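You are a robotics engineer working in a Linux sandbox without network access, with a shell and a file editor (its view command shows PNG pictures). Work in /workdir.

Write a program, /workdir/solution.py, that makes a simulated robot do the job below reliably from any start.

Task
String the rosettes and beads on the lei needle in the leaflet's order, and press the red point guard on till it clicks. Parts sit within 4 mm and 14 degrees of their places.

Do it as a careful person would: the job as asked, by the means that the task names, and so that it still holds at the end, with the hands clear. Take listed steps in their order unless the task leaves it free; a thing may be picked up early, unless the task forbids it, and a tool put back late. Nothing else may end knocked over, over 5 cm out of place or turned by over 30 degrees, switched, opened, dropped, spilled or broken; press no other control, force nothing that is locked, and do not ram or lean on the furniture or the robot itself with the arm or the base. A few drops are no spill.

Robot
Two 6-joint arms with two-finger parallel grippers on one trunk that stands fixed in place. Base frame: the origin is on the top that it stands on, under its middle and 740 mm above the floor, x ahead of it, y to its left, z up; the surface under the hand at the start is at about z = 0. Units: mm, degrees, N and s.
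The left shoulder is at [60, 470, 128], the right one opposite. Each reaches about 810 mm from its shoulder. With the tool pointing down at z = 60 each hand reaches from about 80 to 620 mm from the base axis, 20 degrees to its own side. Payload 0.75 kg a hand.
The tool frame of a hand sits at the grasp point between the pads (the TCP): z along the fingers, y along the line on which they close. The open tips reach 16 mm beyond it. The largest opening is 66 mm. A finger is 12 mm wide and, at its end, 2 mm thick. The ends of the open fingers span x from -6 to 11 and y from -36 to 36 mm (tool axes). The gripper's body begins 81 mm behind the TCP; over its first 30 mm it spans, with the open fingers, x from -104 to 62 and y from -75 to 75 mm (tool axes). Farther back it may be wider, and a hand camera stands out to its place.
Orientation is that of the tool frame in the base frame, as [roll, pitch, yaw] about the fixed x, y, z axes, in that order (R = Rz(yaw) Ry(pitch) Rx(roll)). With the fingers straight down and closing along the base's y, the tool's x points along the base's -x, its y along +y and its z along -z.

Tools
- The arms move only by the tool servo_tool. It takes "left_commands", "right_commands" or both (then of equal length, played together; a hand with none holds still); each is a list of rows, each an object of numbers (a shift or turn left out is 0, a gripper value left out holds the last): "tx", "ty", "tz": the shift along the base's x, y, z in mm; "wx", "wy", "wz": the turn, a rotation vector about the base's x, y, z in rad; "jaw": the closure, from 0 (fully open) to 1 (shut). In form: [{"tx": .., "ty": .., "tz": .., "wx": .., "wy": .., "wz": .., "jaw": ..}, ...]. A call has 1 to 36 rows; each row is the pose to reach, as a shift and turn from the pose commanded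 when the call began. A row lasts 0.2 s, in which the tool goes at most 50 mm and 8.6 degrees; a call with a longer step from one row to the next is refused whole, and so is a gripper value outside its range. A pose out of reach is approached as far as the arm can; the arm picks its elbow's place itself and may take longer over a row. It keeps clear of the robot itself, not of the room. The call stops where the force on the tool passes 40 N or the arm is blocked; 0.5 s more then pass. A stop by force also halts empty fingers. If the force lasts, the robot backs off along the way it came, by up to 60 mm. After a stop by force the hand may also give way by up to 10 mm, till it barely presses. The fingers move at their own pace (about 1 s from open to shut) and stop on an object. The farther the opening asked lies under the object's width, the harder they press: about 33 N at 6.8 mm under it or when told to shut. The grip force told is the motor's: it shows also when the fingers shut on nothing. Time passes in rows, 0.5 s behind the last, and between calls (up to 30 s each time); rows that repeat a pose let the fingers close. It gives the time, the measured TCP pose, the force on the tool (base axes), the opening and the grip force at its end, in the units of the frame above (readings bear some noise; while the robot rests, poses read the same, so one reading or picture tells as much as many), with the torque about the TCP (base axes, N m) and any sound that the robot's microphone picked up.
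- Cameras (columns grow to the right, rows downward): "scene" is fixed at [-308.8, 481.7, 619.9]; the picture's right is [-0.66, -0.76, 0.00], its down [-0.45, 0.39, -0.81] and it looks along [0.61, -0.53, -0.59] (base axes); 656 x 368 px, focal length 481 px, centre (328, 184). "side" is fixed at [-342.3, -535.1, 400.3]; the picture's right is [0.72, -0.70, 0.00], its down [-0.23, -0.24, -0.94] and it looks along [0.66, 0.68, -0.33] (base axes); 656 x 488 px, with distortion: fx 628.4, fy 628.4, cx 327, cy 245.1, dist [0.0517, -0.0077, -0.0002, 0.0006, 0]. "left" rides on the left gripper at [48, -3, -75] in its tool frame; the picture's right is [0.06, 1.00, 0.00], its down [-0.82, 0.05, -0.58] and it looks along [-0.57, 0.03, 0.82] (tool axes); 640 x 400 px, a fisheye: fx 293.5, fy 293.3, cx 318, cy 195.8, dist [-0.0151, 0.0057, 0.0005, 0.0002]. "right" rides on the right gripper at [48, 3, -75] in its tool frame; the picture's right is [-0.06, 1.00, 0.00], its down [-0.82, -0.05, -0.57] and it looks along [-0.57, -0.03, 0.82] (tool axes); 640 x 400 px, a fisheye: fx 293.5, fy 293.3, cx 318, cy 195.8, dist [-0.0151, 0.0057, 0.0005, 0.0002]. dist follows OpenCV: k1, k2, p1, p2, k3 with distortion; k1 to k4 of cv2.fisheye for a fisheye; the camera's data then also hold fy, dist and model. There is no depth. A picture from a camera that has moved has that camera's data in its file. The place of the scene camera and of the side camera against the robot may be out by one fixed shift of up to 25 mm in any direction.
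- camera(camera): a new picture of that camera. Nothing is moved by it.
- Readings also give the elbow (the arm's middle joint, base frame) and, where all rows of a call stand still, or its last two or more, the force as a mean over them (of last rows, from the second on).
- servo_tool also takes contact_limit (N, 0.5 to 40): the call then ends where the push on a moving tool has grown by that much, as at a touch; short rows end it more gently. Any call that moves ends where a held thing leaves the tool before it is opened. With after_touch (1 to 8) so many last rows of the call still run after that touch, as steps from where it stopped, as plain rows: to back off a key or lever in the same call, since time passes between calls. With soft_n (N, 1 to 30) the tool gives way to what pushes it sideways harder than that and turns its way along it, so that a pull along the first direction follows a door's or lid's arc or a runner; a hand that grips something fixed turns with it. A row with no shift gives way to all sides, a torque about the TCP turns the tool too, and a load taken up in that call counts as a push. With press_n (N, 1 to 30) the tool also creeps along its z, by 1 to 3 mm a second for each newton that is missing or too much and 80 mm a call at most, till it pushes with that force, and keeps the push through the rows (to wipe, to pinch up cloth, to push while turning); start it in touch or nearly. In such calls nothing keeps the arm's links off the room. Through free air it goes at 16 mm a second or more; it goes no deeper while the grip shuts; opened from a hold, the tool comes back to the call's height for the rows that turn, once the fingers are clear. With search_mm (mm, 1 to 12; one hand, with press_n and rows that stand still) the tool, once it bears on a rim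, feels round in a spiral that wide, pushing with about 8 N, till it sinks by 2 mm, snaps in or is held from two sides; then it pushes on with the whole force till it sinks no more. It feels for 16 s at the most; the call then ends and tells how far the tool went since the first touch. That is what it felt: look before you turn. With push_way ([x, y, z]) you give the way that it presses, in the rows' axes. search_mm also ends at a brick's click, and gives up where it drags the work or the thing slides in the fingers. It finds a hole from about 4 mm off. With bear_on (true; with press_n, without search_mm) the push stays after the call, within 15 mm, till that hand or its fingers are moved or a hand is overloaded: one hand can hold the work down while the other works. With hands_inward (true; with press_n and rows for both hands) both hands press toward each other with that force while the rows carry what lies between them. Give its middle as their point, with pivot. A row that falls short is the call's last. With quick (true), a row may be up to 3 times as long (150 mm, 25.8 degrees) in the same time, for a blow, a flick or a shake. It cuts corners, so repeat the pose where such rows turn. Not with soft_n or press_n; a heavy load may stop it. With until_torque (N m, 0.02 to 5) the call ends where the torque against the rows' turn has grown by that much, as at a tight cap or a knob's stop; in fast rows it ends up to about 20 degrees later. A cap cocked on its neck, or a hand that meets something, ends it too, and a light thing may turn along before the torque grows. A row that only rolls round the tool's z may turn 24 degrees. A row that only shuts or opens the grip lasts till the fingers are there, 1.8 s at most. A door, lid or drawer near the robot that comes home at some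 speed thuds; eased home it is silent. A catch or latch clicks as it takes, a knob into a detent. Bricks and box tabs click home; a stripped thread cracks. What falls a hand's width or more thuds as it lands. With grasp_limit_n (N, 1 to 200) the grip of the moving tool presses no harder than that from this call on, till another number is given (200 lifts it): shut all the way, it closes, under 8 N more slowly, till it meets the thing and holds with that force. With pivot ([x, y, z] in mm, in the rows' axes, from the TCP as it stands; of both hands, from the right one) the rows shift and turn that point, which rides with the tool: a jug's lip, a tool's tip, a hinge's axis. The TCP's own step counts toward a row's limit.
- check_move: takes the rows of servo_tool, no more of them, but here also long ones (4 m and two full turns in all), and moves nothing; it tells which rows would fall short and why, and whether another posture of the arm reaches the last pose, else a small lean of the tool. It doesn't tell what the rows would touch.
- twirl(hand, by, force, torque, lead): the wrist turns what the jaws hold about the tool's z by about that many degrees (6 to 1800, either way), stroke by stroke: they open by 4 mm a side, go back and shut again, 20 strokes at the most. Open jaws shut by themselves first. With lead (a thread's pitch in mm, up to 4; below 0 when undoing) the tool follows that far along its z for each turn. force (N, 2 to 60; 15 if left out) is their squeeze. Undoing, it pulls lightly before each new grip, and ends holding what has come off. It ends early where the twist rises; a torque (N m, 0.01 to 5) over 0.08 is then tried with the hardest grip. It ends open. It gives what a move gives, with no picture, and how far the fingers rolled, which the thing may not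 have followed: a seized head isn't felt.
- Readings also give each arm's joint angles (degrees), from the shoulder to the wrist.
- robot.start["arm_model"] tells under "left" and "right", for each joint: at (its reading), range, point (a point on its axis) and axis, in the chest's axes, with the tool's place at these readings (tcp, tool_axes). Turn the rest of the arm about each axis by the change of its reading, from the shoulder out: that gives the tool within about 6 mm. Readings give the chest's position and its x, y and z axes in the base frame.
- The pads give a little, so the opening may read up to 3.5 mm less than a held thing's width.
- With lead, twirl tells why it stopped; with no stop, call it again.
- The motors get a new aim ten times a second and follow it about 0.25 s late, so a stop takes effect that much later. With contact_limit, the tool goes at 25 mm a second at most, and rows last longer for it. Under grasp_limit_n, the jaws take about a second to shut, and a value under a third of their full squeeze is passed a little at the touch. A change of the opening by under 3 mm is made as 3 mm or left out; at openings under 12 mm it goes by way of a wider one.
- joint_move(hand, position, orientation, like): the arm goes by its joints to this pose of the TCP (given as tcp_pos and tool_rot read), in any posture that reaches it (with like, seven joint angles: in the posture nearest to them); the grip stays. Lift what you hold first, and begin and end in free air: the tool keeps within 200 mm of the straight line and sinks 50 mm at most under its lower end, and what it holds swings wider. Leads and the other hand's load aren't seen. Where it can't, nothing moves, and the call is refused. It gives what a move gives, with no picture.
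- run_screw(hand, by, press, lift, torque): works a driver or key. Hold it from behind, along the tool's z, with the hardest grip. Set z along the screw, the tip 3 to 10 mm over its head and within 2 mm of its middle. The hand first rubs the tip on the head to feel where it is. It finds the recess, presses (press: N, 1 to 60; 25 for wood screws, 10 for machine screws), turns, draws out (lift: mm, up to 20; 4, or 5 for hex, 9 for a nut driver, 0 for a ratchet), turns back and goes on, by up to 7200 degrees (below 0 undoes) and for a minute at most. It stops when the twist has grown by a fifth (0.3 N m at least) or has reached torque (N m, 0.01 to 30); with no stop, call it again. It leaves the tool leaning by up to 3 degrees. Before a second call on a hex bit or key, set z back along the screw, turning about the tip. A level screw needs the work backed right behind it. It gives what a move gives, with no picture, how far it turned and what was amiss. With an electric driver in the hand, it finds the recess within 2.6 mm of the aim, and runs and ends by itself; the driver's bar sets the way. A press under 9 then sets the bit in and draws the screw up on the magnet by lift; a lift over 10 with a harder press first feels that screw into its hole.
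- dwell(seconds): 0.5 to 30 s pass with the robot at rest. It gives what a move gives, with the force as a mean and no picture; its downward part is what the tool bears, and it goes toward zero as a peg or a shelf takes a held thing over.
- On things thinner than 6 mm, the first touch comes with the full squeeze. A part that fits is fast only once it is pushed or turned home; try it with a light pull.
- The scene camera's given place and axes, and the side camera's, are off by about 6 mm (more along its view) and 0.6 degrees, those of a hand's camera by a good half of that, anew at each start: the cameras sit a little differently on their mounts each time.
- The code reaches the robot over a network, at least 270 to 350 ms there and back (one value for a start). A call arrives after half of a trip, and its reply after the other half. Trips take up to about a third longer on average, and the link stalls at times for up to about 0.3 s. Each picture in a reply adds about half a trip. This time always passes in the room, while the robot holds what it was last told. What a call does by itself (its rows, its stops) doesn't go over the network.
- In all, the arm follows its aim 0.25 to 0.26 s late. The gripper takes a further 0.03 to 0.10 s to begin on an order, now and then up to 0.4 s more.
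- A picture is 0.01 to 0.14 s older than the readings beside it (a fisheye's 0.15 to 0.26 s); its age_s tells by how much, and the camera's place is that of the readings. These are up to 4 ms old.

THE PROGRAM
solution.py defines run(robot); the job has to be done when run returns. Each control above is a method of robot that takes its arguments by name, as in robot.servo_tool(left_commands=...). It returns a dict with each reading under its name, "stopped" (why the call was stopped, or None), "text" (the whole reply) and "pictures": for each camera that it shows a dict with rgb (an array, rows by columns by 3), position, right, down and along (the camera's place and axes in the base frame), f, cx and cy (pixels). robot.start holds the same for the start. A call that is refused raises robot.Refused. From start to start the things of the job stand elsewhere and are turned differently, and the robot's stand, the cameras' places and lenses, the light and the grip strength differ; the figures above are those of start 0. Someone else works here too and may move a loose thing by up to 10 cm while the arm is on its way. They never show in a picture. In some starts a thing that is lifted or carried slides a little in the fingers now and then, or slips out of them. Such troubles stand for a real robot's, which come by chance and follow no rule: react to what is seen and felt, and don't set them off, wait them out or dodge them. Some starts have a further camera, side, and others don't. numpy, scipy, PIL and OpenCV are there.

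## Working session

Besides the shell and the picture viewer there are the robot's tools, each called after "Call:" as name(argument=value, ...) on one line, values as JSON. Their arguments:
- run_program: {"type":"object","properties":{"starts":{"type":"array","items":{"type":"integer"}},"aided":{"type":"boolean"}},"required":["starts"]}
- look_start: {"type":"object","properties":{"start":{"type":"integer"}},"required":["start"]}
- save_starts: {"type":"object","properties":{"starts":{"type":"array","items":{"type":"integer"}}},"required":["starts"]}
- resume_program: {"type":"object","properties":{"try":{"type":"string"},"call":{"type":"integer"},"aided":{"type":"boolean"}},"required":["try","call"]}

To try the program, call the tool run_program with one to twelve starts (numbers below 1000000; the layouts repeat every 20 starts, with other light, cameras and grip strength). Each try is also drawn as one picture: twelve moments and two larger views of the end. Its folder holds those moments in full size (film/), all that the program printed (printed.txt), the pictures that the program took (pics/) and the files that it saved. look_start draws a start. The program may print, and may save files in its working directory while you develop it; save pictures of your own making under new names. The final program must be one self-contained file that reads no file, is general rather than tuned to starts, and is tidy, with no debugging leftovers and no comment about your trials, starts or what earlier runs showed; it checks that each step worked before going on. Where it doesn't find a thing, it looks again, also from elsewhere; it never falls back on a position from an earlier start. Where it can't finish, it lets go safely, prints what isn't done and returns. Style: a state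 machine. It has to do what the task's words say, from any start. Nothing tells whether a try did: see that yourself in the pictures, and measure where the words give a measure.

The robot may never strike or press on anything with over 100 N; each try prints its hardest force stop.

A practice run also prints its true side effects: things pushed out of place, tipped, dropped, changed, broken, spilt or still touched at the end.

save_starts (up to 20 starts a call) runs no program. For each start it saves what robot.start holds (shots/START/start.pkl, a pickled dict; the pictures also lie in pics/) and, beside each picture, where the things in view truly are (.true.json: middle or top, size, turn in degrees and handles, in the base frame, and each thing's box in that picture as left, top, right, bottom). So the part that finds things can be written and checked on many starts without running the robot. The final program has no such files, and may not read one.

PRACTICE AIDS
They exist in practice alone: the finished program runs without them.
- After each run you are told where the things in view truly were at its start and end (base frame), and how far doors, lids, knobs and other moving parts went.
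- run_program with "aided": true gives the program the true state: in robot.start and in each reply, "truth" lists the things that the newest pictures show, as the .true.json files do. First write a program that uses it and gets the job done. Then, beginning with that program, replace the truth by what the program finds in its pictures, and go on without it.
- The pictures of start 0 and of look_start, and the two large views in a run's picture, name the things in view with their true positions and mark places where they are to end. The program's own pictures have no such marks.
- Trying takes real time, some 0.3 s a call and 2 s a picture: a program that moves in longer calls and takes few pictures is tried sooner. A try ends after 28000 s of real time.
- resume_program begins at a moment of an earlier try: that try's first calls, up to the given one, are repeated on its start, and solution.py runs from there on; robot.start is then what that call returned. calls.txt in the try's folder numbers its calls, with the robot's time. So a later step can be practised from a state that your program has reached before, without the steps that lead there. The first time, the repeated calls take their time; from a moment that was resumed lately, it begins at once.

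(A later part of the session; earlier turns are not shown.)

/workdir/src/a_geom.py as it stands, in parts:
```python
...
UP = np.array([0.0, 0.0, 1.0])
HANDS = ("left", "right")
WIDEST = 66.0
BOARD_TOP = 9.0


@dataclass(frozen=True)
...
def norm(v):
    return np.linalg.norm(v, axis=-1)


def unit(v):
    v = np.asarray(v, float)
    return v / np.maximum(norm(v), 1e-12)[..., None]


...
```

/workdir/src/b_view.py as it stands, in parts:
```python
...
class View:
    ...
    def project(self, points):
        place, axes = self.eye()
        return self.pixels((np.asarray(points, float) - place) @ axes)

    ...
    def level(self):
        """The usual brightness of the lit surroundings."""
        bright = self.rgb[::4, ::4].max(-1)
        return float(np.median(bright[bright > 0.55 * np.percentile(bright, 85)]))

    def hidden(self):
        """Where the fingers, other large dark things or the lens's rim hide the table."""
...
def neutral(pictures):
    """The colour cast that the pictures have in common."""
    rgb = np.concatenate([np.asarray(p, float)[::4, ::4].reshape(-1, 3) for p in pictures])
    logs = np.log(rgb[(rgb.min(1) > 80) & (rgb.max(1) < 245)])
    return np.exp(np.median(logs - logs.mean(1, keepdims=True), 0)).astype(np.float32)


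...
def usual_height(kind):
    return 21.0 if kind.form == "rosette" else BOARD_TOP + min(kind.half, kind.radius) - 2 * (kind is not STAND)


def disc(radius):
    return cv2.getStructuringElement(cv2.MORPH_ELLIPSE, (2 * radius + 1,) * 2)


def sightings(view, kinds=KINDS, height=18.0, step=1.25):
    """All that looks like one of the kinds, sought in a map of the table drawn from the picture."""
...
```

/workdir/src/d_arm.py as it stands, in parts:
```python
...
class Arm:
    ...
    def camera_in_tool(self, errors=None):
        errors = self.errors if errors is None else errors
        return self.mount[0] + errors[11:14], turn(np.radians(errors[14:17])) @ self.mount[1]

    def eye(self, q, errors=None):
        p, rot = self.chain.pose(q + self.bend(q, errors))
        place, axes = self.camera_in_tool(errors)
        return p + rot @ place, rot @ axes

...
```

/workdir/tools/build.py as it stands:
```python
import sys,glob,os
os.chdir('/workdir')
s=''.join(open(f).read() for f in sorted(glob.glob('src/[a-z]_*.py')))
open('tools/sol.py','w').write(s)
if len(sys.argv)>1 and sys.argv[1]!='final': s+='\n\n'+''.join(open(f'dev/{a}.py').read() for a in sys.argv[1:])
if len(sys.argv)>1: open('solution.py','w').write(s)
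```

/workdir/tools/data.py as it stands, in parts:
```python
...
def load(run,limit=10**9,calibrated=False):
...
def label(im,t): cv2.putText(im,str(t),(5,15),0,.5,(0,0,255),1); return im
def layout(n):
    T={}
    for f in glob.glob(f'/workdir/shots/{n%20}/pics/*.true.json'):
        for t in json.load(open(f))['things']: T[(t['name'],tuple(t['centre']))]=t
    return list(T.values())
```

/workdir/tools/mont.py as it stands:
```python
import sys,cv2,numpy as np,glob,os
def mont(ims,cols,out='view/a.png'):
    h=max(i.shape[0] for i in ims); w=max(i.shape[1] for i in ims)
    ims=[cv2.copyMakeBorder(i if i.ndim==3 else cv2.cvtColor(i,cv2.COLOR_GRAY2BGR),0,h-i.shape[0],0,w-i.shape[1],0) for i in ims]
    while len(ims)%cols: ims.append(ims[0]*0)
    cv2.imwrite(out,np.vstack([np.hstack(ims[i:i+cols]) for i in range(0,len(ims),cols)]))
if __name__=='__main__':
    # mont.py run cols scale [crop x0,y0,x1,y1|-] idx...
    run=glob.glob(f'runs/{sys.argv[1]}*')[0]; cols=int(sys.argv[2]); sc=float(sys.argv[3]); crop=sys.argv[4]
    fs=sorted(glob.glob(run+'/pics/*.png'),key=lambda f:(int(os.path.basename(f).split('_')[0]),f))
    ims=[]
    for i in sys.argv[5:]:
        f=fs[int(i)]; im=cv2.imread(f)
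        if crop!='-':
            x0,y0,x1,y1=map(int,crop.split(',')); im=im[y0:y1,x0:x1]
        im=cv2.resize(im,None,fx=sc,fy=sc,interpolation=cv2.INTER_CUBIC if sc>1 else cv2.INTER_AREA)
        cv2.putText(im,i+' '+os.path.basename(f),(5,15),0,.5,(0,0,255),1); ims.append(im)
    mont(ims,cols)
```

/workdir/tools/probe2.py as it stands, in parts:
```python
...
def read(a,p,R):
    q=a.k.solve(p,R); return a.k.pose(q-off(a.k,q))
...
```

View /workdir/view/a.png

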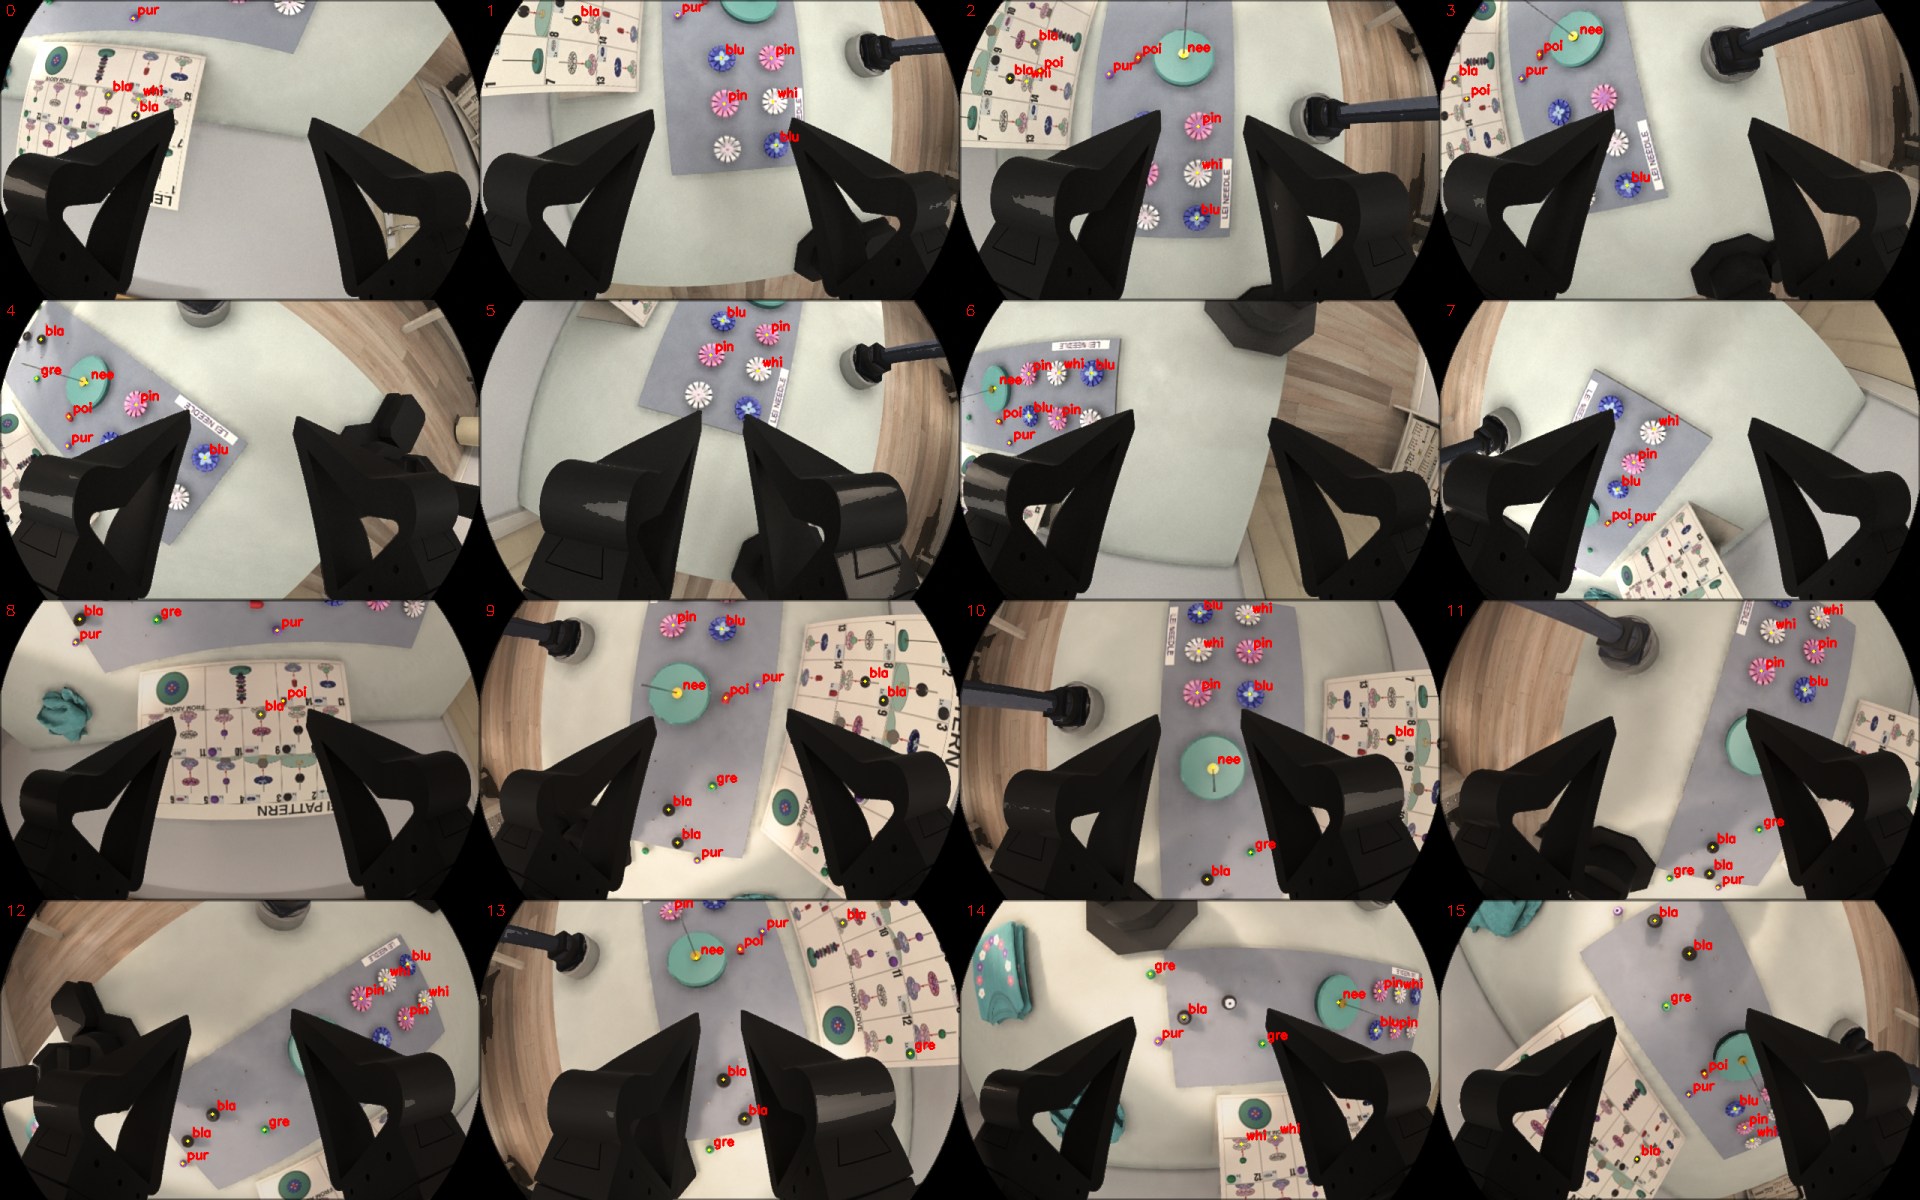

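```bash
cd /workdir; cat > src/e_survey.py <<'E'


# ----------------------------------------------------------------------------- calibration and survey

FINGER_END = 17.0
ERROR_SPREAD = np.r_[1.0, 1.2, 1.2, 1.5, 1.5, 2.5, [1.0] * 5, [4.0] * 3, [0.8] * 3]


def finger_corners(width):
    """The inner corners of the finger ends on the camera's side, in the tool frame."""
    return np.array([(6.0, side * (width / 2 + 0.4), FINGER_END) for side in (-1, 1)])


def seen_corners(view):
    """Where those corners show in a picture: the index and pixel of each one that stands out clearly."""
    place, axes = view.arm.camera_in_tool()
    for index, guess in enumerate(view.pixels((finger_corners(view.width) - place) @ axes)):
        inward, zoom, reach = 1 - 2 * index, 4, 26
        patch = cv2.getRectSubPix(view.rgb, (2 * reach + 1,) * 2, tuple(guess), patchType=cv2.CV_32F).mean(-1)
        patch = cv2.resize(cv2.GaussianBlur(patch, (0, 0), 0.6), None, fx=zoom, fy=zoom, interpolation=cv2.INTER_CUBIC)
        limit, corner = 0.5 * view.level(), None
        for _ in range(2):
            labels = ndimage.label(patch < limit)[0]
            rows, columns = np.nonzero(labels == max(np.bincount(labels[-1], minlength=2)[1:].argmax() + 1, 1))
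            if not len(rows):
                break
            best = np.argmax(0.6 * inward * columns - 0.8 * rows)
            corner = np.array([columns[best], rows[best]])
            near = patch[max(corner[1] - 6 * zoom, 0):corner[1] + 6 * zoom, max(corner[0] - 6 * zoom, 0):corner[0] + 6 * zoom]
            limit = (np.percentile(near, 3) + np.percentile(near, 60)) / 2
        if corner is not None and np.all((corner > 4 * zoom) & (corner < len(patch) - 4 * zoom)):
            yield index, guess + (corner + 0.5) / zoom - 0.5 - reach


def grouped(found, gate):
    """Sightings gathered by the thing that they show, the most often seen first."""
    groups, left = [], list(found)
    places = {id(s): s.place() for s in found}
    while left:
        def company(seed):
            nearest = {}
            for s in sorted(left, key=lambda s: -norm(places[id(s)] - places[id(seed)])):
                if s.kind is seed.kind and norm(places[id(s)] - places[id(seed)]) < gate:
                    nearest[id(s.view)] = s
            return list(nearest.values())

        groups.append(max(map(company, left), key=len))
        left = [s for s in left if not any(s is t for t in groups[-1])]
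    return groups


def adjust(arms, groups, corners):
    """Fit the arms' errors and the things' places to the sightings and the finger corners; gives the places."""
    views = list({id(s.view): s.view for group in groups for s in group}.values())
    heights = np.array([usual_height(group[0].kind) for group in groups])
    slack = np.array([1.5 if group[0].kind.form in ("rosette", "disc") else 6.0 for group in groups])
    seen = [[(i, s.pixel) for i, group in enumerate(groups) for s in group if s.view is view] for view in views]
    seen = [(view, [i for i, _ in pairs], np.array([pixel for _, pixel in pairs])) for view, pairs in zip(views, seen)]
    size = len(ERROR_SPREAD)

    def softened(misses):
        return (misses / (1 + (norm(misses)[:, None] / 2.5) ** 2) ** 0.25).ravel()

    def misses(x):
        places, out = x[2 * size:].reshape(-1, 3), []
        for arm, errors in zip(arms, (x[:size], x[size:2 * size])):
            own = [entry for entry in seen if entry[0].arm is arm]
            eyes = arm.eye(np.array([view.q for view, _, _ in own]).reshape(-1, 6), errors)
            out += [softened((view.pixels((places[which] - eye) @ axes) - pixels) / 0.8)
                    for (view, which, pixels), eye, axes in zip(own, *eyes)]
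            place, axes = arm.camera_in_tool(errors)
            tips = [(view, finger_corners(view.width)[index], pixel) for view, index, pixel in corners if view.arm is arm]
            if tips:
                lens, points, pixels = tips[0][0], np.array([t[1] for t in tips]), np.array([t[2] for t in tips])
                out.append(softened((lens.pixels((points - place) @ axes) - pixels) / 0.8))
            out.append(errors / ERROR_SPREAD)
        return np.concatenate(out + [(places[:, 2] - heights) / slack])

    guess = [arm.errors for arm in arms] + [np.median([s.place() for s in group], 0) for group in groups]
    x = optimize.least_squares(misses, np.concatenate(guess), ftol=1e-4, max_nfev=25).x
    for arm, errors in zip(arms, (x[:size], x[size:2 * size])):
        arm.errors = errors
    return x[2 * size:].reshape(-1, 3)


def crossing(starts, rays, other_starts, other_rays):
    """Where pairs of rays come closest, and by how much they miss each other there."""
    normal = np.cross(rays, other_rays)
    along = np.sum(np.cross(other_starts - starts, other_rays) * normal, -1) / np.maximum(norm(normal) ** 2, 1e-9)
    return starts + rays * along[:, None], np.abs(np.sum((other_starts - starts) * unit(normal), -1))


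def find_easel(views):
    """The planes that bound the leaflet on its easel (outward normal, offset), from its print seen in stereo."""
    sift, prints = cv2.SIFT_create(contrastThreshold=0.03), []
    ys, zs = np.meshgrid(np.arange(480, -480, -1.0), np.arange(330, -60, -1.0))
    for view in views:
        pixels = view.project(np.stack([430 + 0.5 * zs, ys, zs], -1)).astype(np.float32)
        free = cv2.remap(1 - view.hidden(), pixels, None, cv2.INTER_NEAREST)
        face = cv2.remap(cv2.cvtColor(view.rgb, cv2.COLOR_RGB2GRAY), pixels, None, cv2.INTER_CUBIC)
        marks, looks = sift.detectAndCompute(face, cv2.erode(free, disc(4)))
        if len(marks) > 10:
            columns, rows = np.array([mark.pt for mark in marks]).astype(int).T
            prints.append((view.eye()[0], view.rays(pixels[rows, columns]), looks))
    points = [np.zeros((0, 3))]
    for i, (eye, rays, looks) in enumerate(prints):
        for other_eye, other_rays, other_looks in prints[:i]:
            pairs = [(a.queryIdx, a.trainIdx) for a, b in cv2.BFMatcher().knnMatch(looks, other_looks, 2) if a.distance < 0.8 * b.distance]
            if pairs and norm(eye - other_eye) > 60:
                first, second = np.transpose(pairs)
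                spots, miss = crossing(eye, rays[first], other_eye, other_rays[second])
                points.append(spots[(miss < 4) & (spots[:, 0] > 250) & (spots[:, 2] > 15) & (spots[:, 2] < 320)])
    points, best = np.vstack(points), np.zeros((0, 3))
    for trio in np.random.default_rng(0).integers(0, max(len(points), 1), (400 * (len(points) > 2), 3)):
        normal = unit(np.cross(*(points[trio[1:]] - points[trio[0]])))
        on_plane = points[np.abs((points - points[trio[0]]) @ normal) < 4]
        if 0.25 < abs(normal[2]) < 0.65 and len(on_plane) > len(best):
            best = on_plane
    if len(best) < 25:
        return None
    middle = best.mean(0)
    front = np.linalg.svd(best - middle, full_matrices=False)[2][2]
    front *= np.sign(front[2])
    side = unit(np.cross(UP, front))
    ends = np.percentile(best @ side, [1, 99])
    unseen = max(LEAFLET_WIDTH - np.ptp(ends), 0) + 5
    return np.array([(*front, front @ middle + 4), (*side, ends[1] + unseen), (*-side, unseen - ends[0]), (*UP, LEAFLET_TOP)])
E
python3 - <<'E'
s=open('/workdir/src/a_geom.py').read().replace('BOARD_TOP = 9.0\n','BOARD_TOP = 9.0\nLEAFLET_WIDTH, LEAFLET_TOP = 420.0, 270.0\n'); open('/workdir/src/a_geom.py','w').write(s)
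s=open('/workdir/src/d_arm.py').read().replace("return p + rot @ place, rot @ axes","return p + rot @ place, rot @ axes"); open('/workdir/src/d_arm.py','w').write(s)
E
python3 tools/build.py; cat > /tmp/t4.py <<'E'
import sys,time; sys.path.insert(0,'/workdir/tools')
from data import *
for run in sys.argv[1:]:
    r,a,V=load(run); arms=[a[h] for h in HANDS]; n=int(run.split('start')[1]); T=layout(n)
    for h in HANDS: a[h].white=neutral([v.rgb for v in V if v.arm is a[h]])
    t=time.time(); S=[s for v in V for s in sightings(v)]; C=[(v,i,p) for v in V for i,p in seen_corners(v)]; t1=time.time()
    G=[g for g in grouped(S,40) if len(g)>=3]; adjust(arms,G,C); t2=time.time()
    E=find_easel(V); t3=time.time()
    G=[g for g in grouped(S,14) if len(g)>=2]; P=adjust(arms,G,C)
    print(run,'times',np.diff([t,t1,t2,t3,time.time()]),'corners',len(C)); print(arms[0].errors,arms[1].errors,sep='\n')
    L=[t for t in T if 'leaflet' in t['name']][0]; c=np.array(L['centre'])
    if E is not None:
        y0,y1=sorted([(E[i,3]-E[i,0]*(c[0]-96))/E[i,1] for i in (1,2)]); print(' easel n',E[0,:3],'foot x err %.1f'%((E[0,3]-E[0,1]*c[1])/E[0,0]-c[0]+96),'y err %.0f %.0f'%(y0-c[1]+210,y1-c[1]-210),L['yaw'])
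    out=[]
    for g,p in zip(G,P):
        tt=min((t for t in T if g[0].kind.name in t['name']),key=lambda t:norm(np.array(t['centre'][:2])-p[:2])); e=p-tt['centre']
        res=np.mean([norm(s.view.project(p)-s.pixel) for s in g]); out.append('%s%d %s r%.1f'%(g[0].kind.name[:3],len(g),np.round(e,1) if abs(e[0])<10 else 'FALSE'+str(p.round()),res))
    print('  '+' | '.join(out))
    for arm in arms:
        pl,ax=arm.camera_in_tool(); R=np.array([np.r_[v.width,i,v.pixels((finger_corners(v.width)[i]-pl)@ax)-p] for v,i,p in C if v.arm is arm]); print('  tips',[ (w,np.median(R[(abs(R[:,0]-w)<3)&(R[:,1]==i),2:],0).round(1).tolist()) for w in (66,20) for i in (0,1) if ((abs(R[:,0]-w)<3)&(R[:,1]==i)).any()], 'out',(norm(R[:,2:])>2).sum())
E
python3 /tmp/t4.py 015_start2 015_start6 016_start221 016_start8 016_start18 016_start1189
```

```text
015_start2 times [4.   2.23 1.45 1.3 ] corners 30
[ 1.77  0.54 -0.56 -3.74 -1.83  0.62  0.2   0.02 -0.24 -0.49 -0.   -1.49 -1.92 -1.95  0.16  0.18  0.06]
[-0.46  0.28 -0.53 -0.81  1.52 -2.83  0.48 -0.12 -0.51  0.2  -0.   -4.31 -0.86 -3.17 -0.16  0.12  0.05]
 easel n [-0.86  0.07  0.5 ] foot x err -3.3 y err -16 39 -94.0
  pur8 [ 1.2 -2.4  1.1] r0.2 | gre8 [ 1.7 -2.4  1. ] r0.4 | poi8 [ 1.8 -4.   0.2] r0.4 | bla8 [-0.4 -2.5 -0.7] r0.3 | bla8 [ 1.9  0.2 -1.6] r0.3 | blu8 [ 4.6 -1.1  0.6] r0.3 | pin6 [ 5.6 -1.4 -0.7] r0.5 | blu5 [ 7.  -0.5 -0.2] r0.4 | pin5 [ 4.2  0.2 -0. ] r0.3 | whi4 [ 0.9 -0.2 -2.3] r2.9 | pur4 [ 0.7 -0.5 -0.1] r0.1 | gre4 [-0.8 -1.2  0.2] r0.0 | whi3 FALSE[429. 100.  22.] r0.8 | nee2 [  1.4  -1.7 -84. ] r0.8
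  tips [(66, [0.1, -0.1]), (66, [-0.3, -0.2]), (20, [-0.3, 0.6]), (20, [21.5, 14.3])] out 1
  tips [(66, [0.0, -0.1]), (66, [-0.3, -0.2]), (20, [-0.0, 0.1]), (20, [0.2, 0.5])] out 0
015_start6 times [3.66 2.08 1.68 1.44] corners 31
[ 0.74  0.36 -0.15 -1.26 -1.64  2.29 -0.13  0.77 -0.34 -0.43 -0.   -2.77 -0.93 -3.25  0.25  0.25 -0.21]
[ 0.01  0.12 -0.12 -1.27 -0.66 -1.49  0.05  0.17 -0.09  0.37 -0.   -2.46 -0.52  0.98 -0.04 -0.1  -0.12]
 easel n [-0.87 -0.02  0.5 ] foot x err 1.3 y err -24 28 -89.0
  poi9 [ 5.2 -2.1  1.7] r0.4 | pur8 [ 5.3 -1.9  2.3] r0.3 | pur8 [ 4.5 -0.5  1.8] r0.4 | gre6 [ 4.7 -1.9  1.6] r0.4 | bla6 [ 3.9 -1.9 -2. ] r0.2 | bla6 [ 4.2 -1.4 -1.5] r0.3 | blu6 [ 6.2 -0.4  0.8] r0.3 | pin6 [ 6.4 -0.7 -0.9] r0.9 | pin5 [ 6. -0. -1.] r0.7 | whi5 [ 7.3 -0.7 -2.4] r0.8 | gre4 [ 4.1 -0.1  2.5] r0.3 | nee4 [  4.7   0.4 -83.4] r0.6 | blu3 [ 6.5 -1.1  1.5] r0.8 | whi3 [ 8.7 -1.8 -2.4] r1.3 | bla2 FALSE[582. 143.  20.] r1.5
  tips [(66, [0.4, 0.0]), (66, [-0.4, 0.1]), (20, [-0.6, 0.2]), (20, [0.4, -0.1])] out 1
  tips [(66, [0.0, -0.2]), (66, [-0.0, -0.1]), (20, [-11.4, 14.8]), (20, [0.6, 0.1])] out 2
016_start221 times [3.67 2.47 1.57 1.61] corners 31
[-0.01 -0.34 -0.25  1.36 -1.11  3.39  0.04 -0.06 -0.83 -0.36 -0.    0.74 -2.81  0.69 -0.15  0.3  -0.3 ]
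[-1.   -0.23  0.54  2.03 -0.45 -1.06 -0.    0.11 -0.82 -0.18 -0.    3.75  0.79 -3.11  0.26 -0.04  0.49]
 easel n [-0.86  0.05  0.51] foot x err -8.4 y err -14 48 -93.0
  pur11 [ 0.9 -1.8  2.2] r0.3 | pin11 [ 2.  -0.5 -0.3] r0.4 | blu9 [ 1.8 -1.8  1.1] r0.3 | pin9 [ 2.5 -1.3  0.4] r0.3 | whi8 [ 2.4 -0.8 -4. ] r0.7 | poi8 [ 0.  -2.5  1.8] r0.3 | nee8 [  1.4  -0.9 -82.4] r0.4 | gre8 [-0.3 -0.7  0. ] r0.3 | blu7 [ 3.1 -1.2  1.3] r0.3 | bla7 [-0.1  0.8 -0.2] r0.3 | bla7 [-0.7  0.9 -2. ] r0.4 | whi5 [ 2.9 -1.7 -2.7] r1.4 | pur5 [-1.7  0.2 -0.8] r0.3 | gre3 [-1.   0.8 -0.3] r0.2 | bla2 FALSE[ 611. -110.   18.] r0.9
  tips [(66, [-0.1, -0.1]), (66, [-0.1, -0.0]), (20, [3.4, 4.7]), (20, [2.1, -2.5])] out 2
  tips [(66, [0.1, 0.0]), (66, [-0.2, -0.0]), (20, [-0.1, 0.1]), (20, [0.3, 0.5])] out 0
016_start8 times [3.73 2.49 1.4  1.29] corners 32
[-1.01 -0.31 -0.66  0.99  3.03  0.28 -0.29 -0.04 -0.45 -0.26 -0.   -2.15 -4.55  2.14  0.04  0.67  0.16]
[ 1.3   0.18  0.02 -1.98 -1.15  0.28  0.35 -0.06  0.41  0.35 -0.   -0.68  1.18 -6.17 -0.16  0.1  -0.1 ]
 easel n [-0.86 -0.01  0.5 ] foot x err -10.1 y err -13 51 -90.0
  blu8 [-3.5  2.8  0.7] r0.4 | pin8 [-2.9  1.5  0.1] r0.3 | bla8 [-0.1  1.1 -0.2] r0.4 | pur8 [-1.2  0.4  1.5] r0.3 | pur7 [-1.1  3.2  1.1] r0.3 | gre7 [-2.9  3.5  1.4] r0.3 | blu7 [-5.2  1.1  0.9] r0.3 | pin7 [-4.1  2.8  0.6] r0.3 | whi7 [-2.6  2.  -4.8] r1.4 | bla7 [-0.1  1.4 -1.4] r0.5 | nee7 [ -1.7   1.8 -82.1] r0.5 | gre7 [1.3 2.3 0.5] r0.3 | poi5 [0.3 4.2 0.3] r0.2 | whi3 [-4.9  7.  -1.7] r1.3
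  tips [(66, [0.1, -0.1]), (66, [-0.1, 0.1]), (20, [-0.1, 0.2]), (20, [0.3, 0.0])] out 0
  tips [(66, [-0.0, -0.1]), (66, [0.0, -0.2]), (20, [-0.5, -0.1]), (20, [0.2, 0.7])] out 0
016_start18 times [3.67 2.69 1.58 1.57] corners 31
[-1.63 -0.89  0.64  4.57 -0.18 -0.28 -0.39 -0.07 -0.33 -0.42  0.   -5.64 -4.57  3.42 -0.07  0.21 -0.19]
[ 1.17  0.09  0.16 -2.58 -0.5   0.19  0.15  0.29 -0.07 -0.11 -0.   -1.72  1.76 -0.45 -0.28  0.15  0.12]
 easel n [-0.86 -0.05  0.51] foot x err -7.9 y err -22 36 -88.0
  poi11 [ 0.2 -1.   1.1] r0.3 | bla9 [-1.  -2.4  1.3] r0.7 | pur8 [-0.9  0.4  1.1] r0.5 | gre8 [-2.2 -0.2  1.7] r0.4 | bla8 [ 0.6 -0.2 -0.9] r0.3 | blu7 [-2.3 -0.7  0.9] r0.4 | pin7 [-2.8 -0.6 -1.1] r0.6 | nee7 [ -1.6  -0.8 -82.3] r0.4 | pur7 [0.3 0.  0.3] r0.2 | blu6 [-2.9 -2.5  1.3] r0.4 | pin6 [-1.7 -1.  -1.3] r0.5 | whi5 [-2.  -0.3 -3.5] r1.5 | whi3 [-1.5  0.8 -2.2] r1.8 | gre3 [ 0.7 -1.5  2.2] r0.3
  tips [(66, [0.1, -0.0]), (66, [-0.3, 0.0]), (20, [0.0, 0.3]), (20, [0.2, 0.1])] out 0
  tips [(66, [0.2, -0.0]), (66, [-0.1, 0.1]), (20, [-0.4, -0.1]), (20, [0.2, 0.5])] out 1
016_start1189 times [3.78 2.82 1.6  2.34] corners 30
[-0.15 -0.06  0.27  0.82  1.24 -1.86  0.26  0.13  0.1  -0.25  0.    2.59  3.06 -5.98 -0.02 -0.01  0.24]
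[ 0.11  0.    0.51 -0.62  0.76 -2.55 -0.06  0.04  0.16  0.38 -0.   -0.85  2.91  5.34 -0.02 -0.1  -0.08]
 easel n [-0.86  0.    0.51] foot x err -9.6 y err -20 34 -90.0
  pur9 [-5.5 -0.1 -0.2] r0.3 | poi8 [-6.1  0.1 -0.1] r0.6 | gre7 [-5.6 -0.5  0.5] r0.3 | blu7 [-5.3 -0.2  0.3] r0.4 | nee7 [ -5.6   0.1 -82.8] r0.5 | bla7 [-5.2 -0.7 -3.4] r0.6 | pur7 [-6.  -0.8  0.2] r0.2 | pin6 [-5.1 -0.7  0.4] r0.4 | whi6 [-3.8 -0.4 -3.7] r1.3 | pin5 [-4.9  0.3 -0.2] r0.4 | bla5 [-5.6 -0.4 -3.6] r0.3 | blu4 [-4.8 -1.1  0.5] r0.4 | whi4 [-5.7  2.3 -1.4] r1.3 | gre4 [-5.5 -0.5 -1.5] r0.3 | bla2 FALSE[570.  60.  14.] r1.7 | poi2 FALSE[524. 120.  19.] r2.7 | pur2 FALSE[602.  36.  12.] r2.4
  tips [(66, [-0.0, -0.0]), (66, [-0.2, 0.1]), (20, [-0.5, -0.0]), (20, [0.4, -0.2])] out 0
  tips [(66, [0.3, 0.1]), (66, [-0.2, -0.0]), (20, [-0.7, 0.1]), (20, [0.6, 0.3])] out 0
```

```bash
cd /workdir && ls && wc -l src/*.py dev/*.py tools/*.py && cat src/a_geom.py
```

```text
dev
pics
runs
shots
solution.py
src
start0
tools
view
  183 src/a_geom.py
  145 src/b_view.py
   75 src/c_room.py
  116 src/d_arm.py
  127 src/e_survey.py
   18 dev/rec.py
   22 dev/survey.py
    6 tools/build.py
   38 tools/calfit.py
   11 tools/calfit2.py
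   51 tools/calib.py
   26 tools/data.py
   58 tools/dev_arm.py
   47 tools/lib.py
   18 tools/mont.py
   40 tools/probe2.py
   37 tools/probe_base.py
  646 tools/sol.py
   10 tools/summ.py
   24 tools/truepose.py
 1698 total
from dataclasses import dataclass, field

import cv2
import numpy as np
from scipy import ndimage, optimize
from scipy.spatial.transform import Rotation

UP = np.array([0.0, 0.0, 1.0])
HANDS = ("left", "right")
WIDEST = 66.0
BOARD_TOP = 9.0
LEAFLET_WIDTH, LEAFLET_TOP = 420.0, 270.0


@dataclass(frozen=True)
class Kind:
    """A sort of thing: a body of revolution and its colour (hue in degrees, least strength)."""
    name: str
    form: str
    radius: float
    half: float
    hue: float = None
    strength: float = 0.0


BLACK = Kind("black bead", "bead", 13.5, 11.0)
PURPLE = Kind("purple bead", "bead", 9.0, 7.0, 279, 0.2)
GREEN = Kind("green bead", "bead", 9.0, 7.0, 155, 0.2)
BLUE = Kind("blue rosette", "rosette", 24.0, 4.0, 236, 0.26)
PINK = Kind("pink rosette", "rosette", 24.0, 4.0, 316, 0.15)
WHITE = Kind("white rosette", "rosette", 24.0, 4.0)
GUARD = Kind("point guard", "guard", 7.0, 10.5, 354, 0.35)
STAND = Kind("needle stand", "disc", 55.0, 9.0, 176, 0.12)
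KINDS = (BLACK, PURPLE, GREEN, BLUE, PINK, WHITE, GUARD, STAND)
LEAFLET_ORDER = (BLACK, BLUE, PURPLE, PINK, GREEN, WHITE, BLACK, PINK, PURPLE, WHITE, GREEN, BLUE, GUARD)


# ----------------------------------------------------------------------------- geometry

def norm(v):
    return np.linalg.norm(v, axis=-1)


def unit(v):
    v = np.asarray(v, float)
    return v / np.maximum(norm(v), 1e-12)[..., None]


def turn(vector):
    """Rotation matrices of rotation vectors."""
    v = np.asarray(vector, float)
    angle = np.maximum(norm(v), 1e-12)[..., None, None]
    k = np.cross(np.eye(3), v[..., None, :]) / angle
    return np.eye(3) + np.sin(angle) * k + (1 - np.cos(angle)) * k @ k


def turn_vector(matrix):
    return Rotation.from_matrix(matrix).as_rotvec()


def squared_up(matrix):
    u, _, v = np.linalg.svd(np.asarray(matrix, float))
    return u @ v


def apply(matrix, vector):
    return np.einsum("...ij,...j->...i", matrix, vector)


def angle_between(a, b):
    return np.degrees(np.arccos(np.clip(np.sum(unit(a) * unit(b), -1), -1, 1)))


def turn_about(axis, a, b):
    """The angle about the axis that brings direction a round to direction b."""
    a, b = np.cross(axis, a), np.cross(axis, b)
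    return np.arctan2(np.cross(a, b) @ axis, a @ b)


def swing(a, b):
    """The shortest rotation that takes direction a to direction b."""
    return turn(unit(np.cross(a, b)) * np.radians(angle_between(a, b)))


def across(axis):
    """Two unit vectors at right angles to the axis and to each other."""
    a = unit(np.cross(axis, [1.0, 0, 0] if abs(unit(axis)[0]) < 0.8 else [0, 1.0, 0]))
    return a, np.cross(unit(axis), a)


def wrapped(degrees):
    return (degrees + 180) % 360 - 180


def flat(heading):
    return np.array([np.cos(np.radians(heading)), np.sin(np.radians(heading)), 0.0])


def bearing(vector):
    return np.degrees(np.arctan2(vector[1], vector[0]))


def attitude(heading, lean):
    """Tool axes with level jaws: the camera side faces the heading, and the fingers lean towards it."""
    lean = np.radians(lean)
    z = flat(heading) * np.sin(lean) - UP * np.cos(lean)
    x = flat(heading) * np.cos(lean) + UP * np.sin(lean)
    return np.column_stack([x, np.cross(z, x), z])


class Chain:
    """Kinematics of one arm, built from the robot's own arm model."""

    def __init__(self, start, hand):
        model = start["arm_model"][hand]
        live = [i for i, (low, high) in enumerate(model["range"]) if high > low]
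        chest, axes = np.array(start["chest position"]), squared_up(start["chest axes"])
        self.live = live
        self.limits = np.radians(model["range"])[live]
        self.zero = np.radians(model["at"])[live]
        self.points = np.array(model["point"])[live] @ axes + chest
        self.axes = unit(np.array(model["axis"])[live] @ axes)
        self.tcp = np.array(model["tcp"]) @ axes + chest
        self.tool = squared_up(np.array(model["tool_axes"]) @ axes).T
        self.shoulder = self.points[1]
        self.hand_length = norm(self.tcp - self.points[4])
        self.span = norm(self.points[2] - self.points[1]) + norm(self.points[4] - self.points[2])

    def links(self, q):
        """TCP, tool axes, and each joint's point and axis, for one or many sets of joint angles."""
        q = np.asarray(q, float)
        rot = np.broadcast_to(np.eye(3), q.shape[:-1] + (3, 3))
        shift = np.zeros(q.shape[:-1] + (3,))
        points, axes = [], []
        for i in range(6):
            axes.append(rot @ self.axes[i])
            points.append(rot @ self.points[i] + shift)
            step = turn(axes[-1] * (q[..., i, None] - self.zero[i]))
            rot, shift = step @ rot, apply(step, shift - points[-1]) + points[-1]
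        return rot @ self.tcp + shift, rot @ self.tool, np.stack(points, -2), np.stack(axes, -2)

    def pose(self, q):
        return self.links(q)[:2]

    def follow(self, p, rot, q):
        """The joint angles next to q that give this pose, or None."""
        q = np.array(q, float)
        for _ in range(30):
            here, now, points, axes = self.links(q)
            miss = np.r_[p - here, 100 * turn_vector(rot @ now.T)]
            if norm(miss) < 0.005:
                return q
            jac = np.hstack([np.cross(axes, here - points), 100 * axes]).T
            step = np.linalg.solve(jac.T @ jac + np.eye(6), jac.T @ miss)
            q += step * min(1.0, 0.35 / np.abs(step).max())
        return None

    def allows(self, q):
        """Whether the joints keep off their limits, off full stretch and off the wrist's dead point."""
        if q is None:
            return False
        inside = np.all((q > self.limits[:, 0] + np.radians(5)) & (q < self.limits[:, 1] - np.radians(5)))
        stretch = norm(self.links(q)[2][4] - self.shoulder) / self.span
        return bool(inside and 0.3 < stretch < 0.975 and abs(q[3]) < np.radians(115) and q[4] > np.radians(16))

    def solve(self, p, rot):
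        """Joint angles for a pose with the elbow up and the wrist unflipped, or None if out of reach."""
        wrist = p - rot[:, 2] * self.hand_length - self.shoulder
        if not 0.3 < norm(wrist) / self.span < 0.975:
            return None
        q = np.radians([0.0, 0.0, 90.0, 0.0, 70.0, 0.0])
        swung = bearing(wrist) - bearing(self.points[4] - self.shoulder)
        q[0] = self.zero[0] + np.radians(wrapped(swung)) * np.sign(self.axes[0, 2])
        seed = self.pose(q)[1]
        q = self.follow(wrist + self.shoulder + seed[:, 2] * self.hand_length, seed, q)
        if q is None:
            return None
        q[3:] = 0, np.pi / 2, 0
        for joint, column in ((3, 2), (4, 2), (5, 0)):
            _, now, _, axes = self.links(q)
            q[joint] += turn_about(axes[joint], now[:, column], rot[:, column])
        q = self.follow(p, rot, np.radians(wrapped(np.degrees(q))))
        return q if self.allows(q) else None
```

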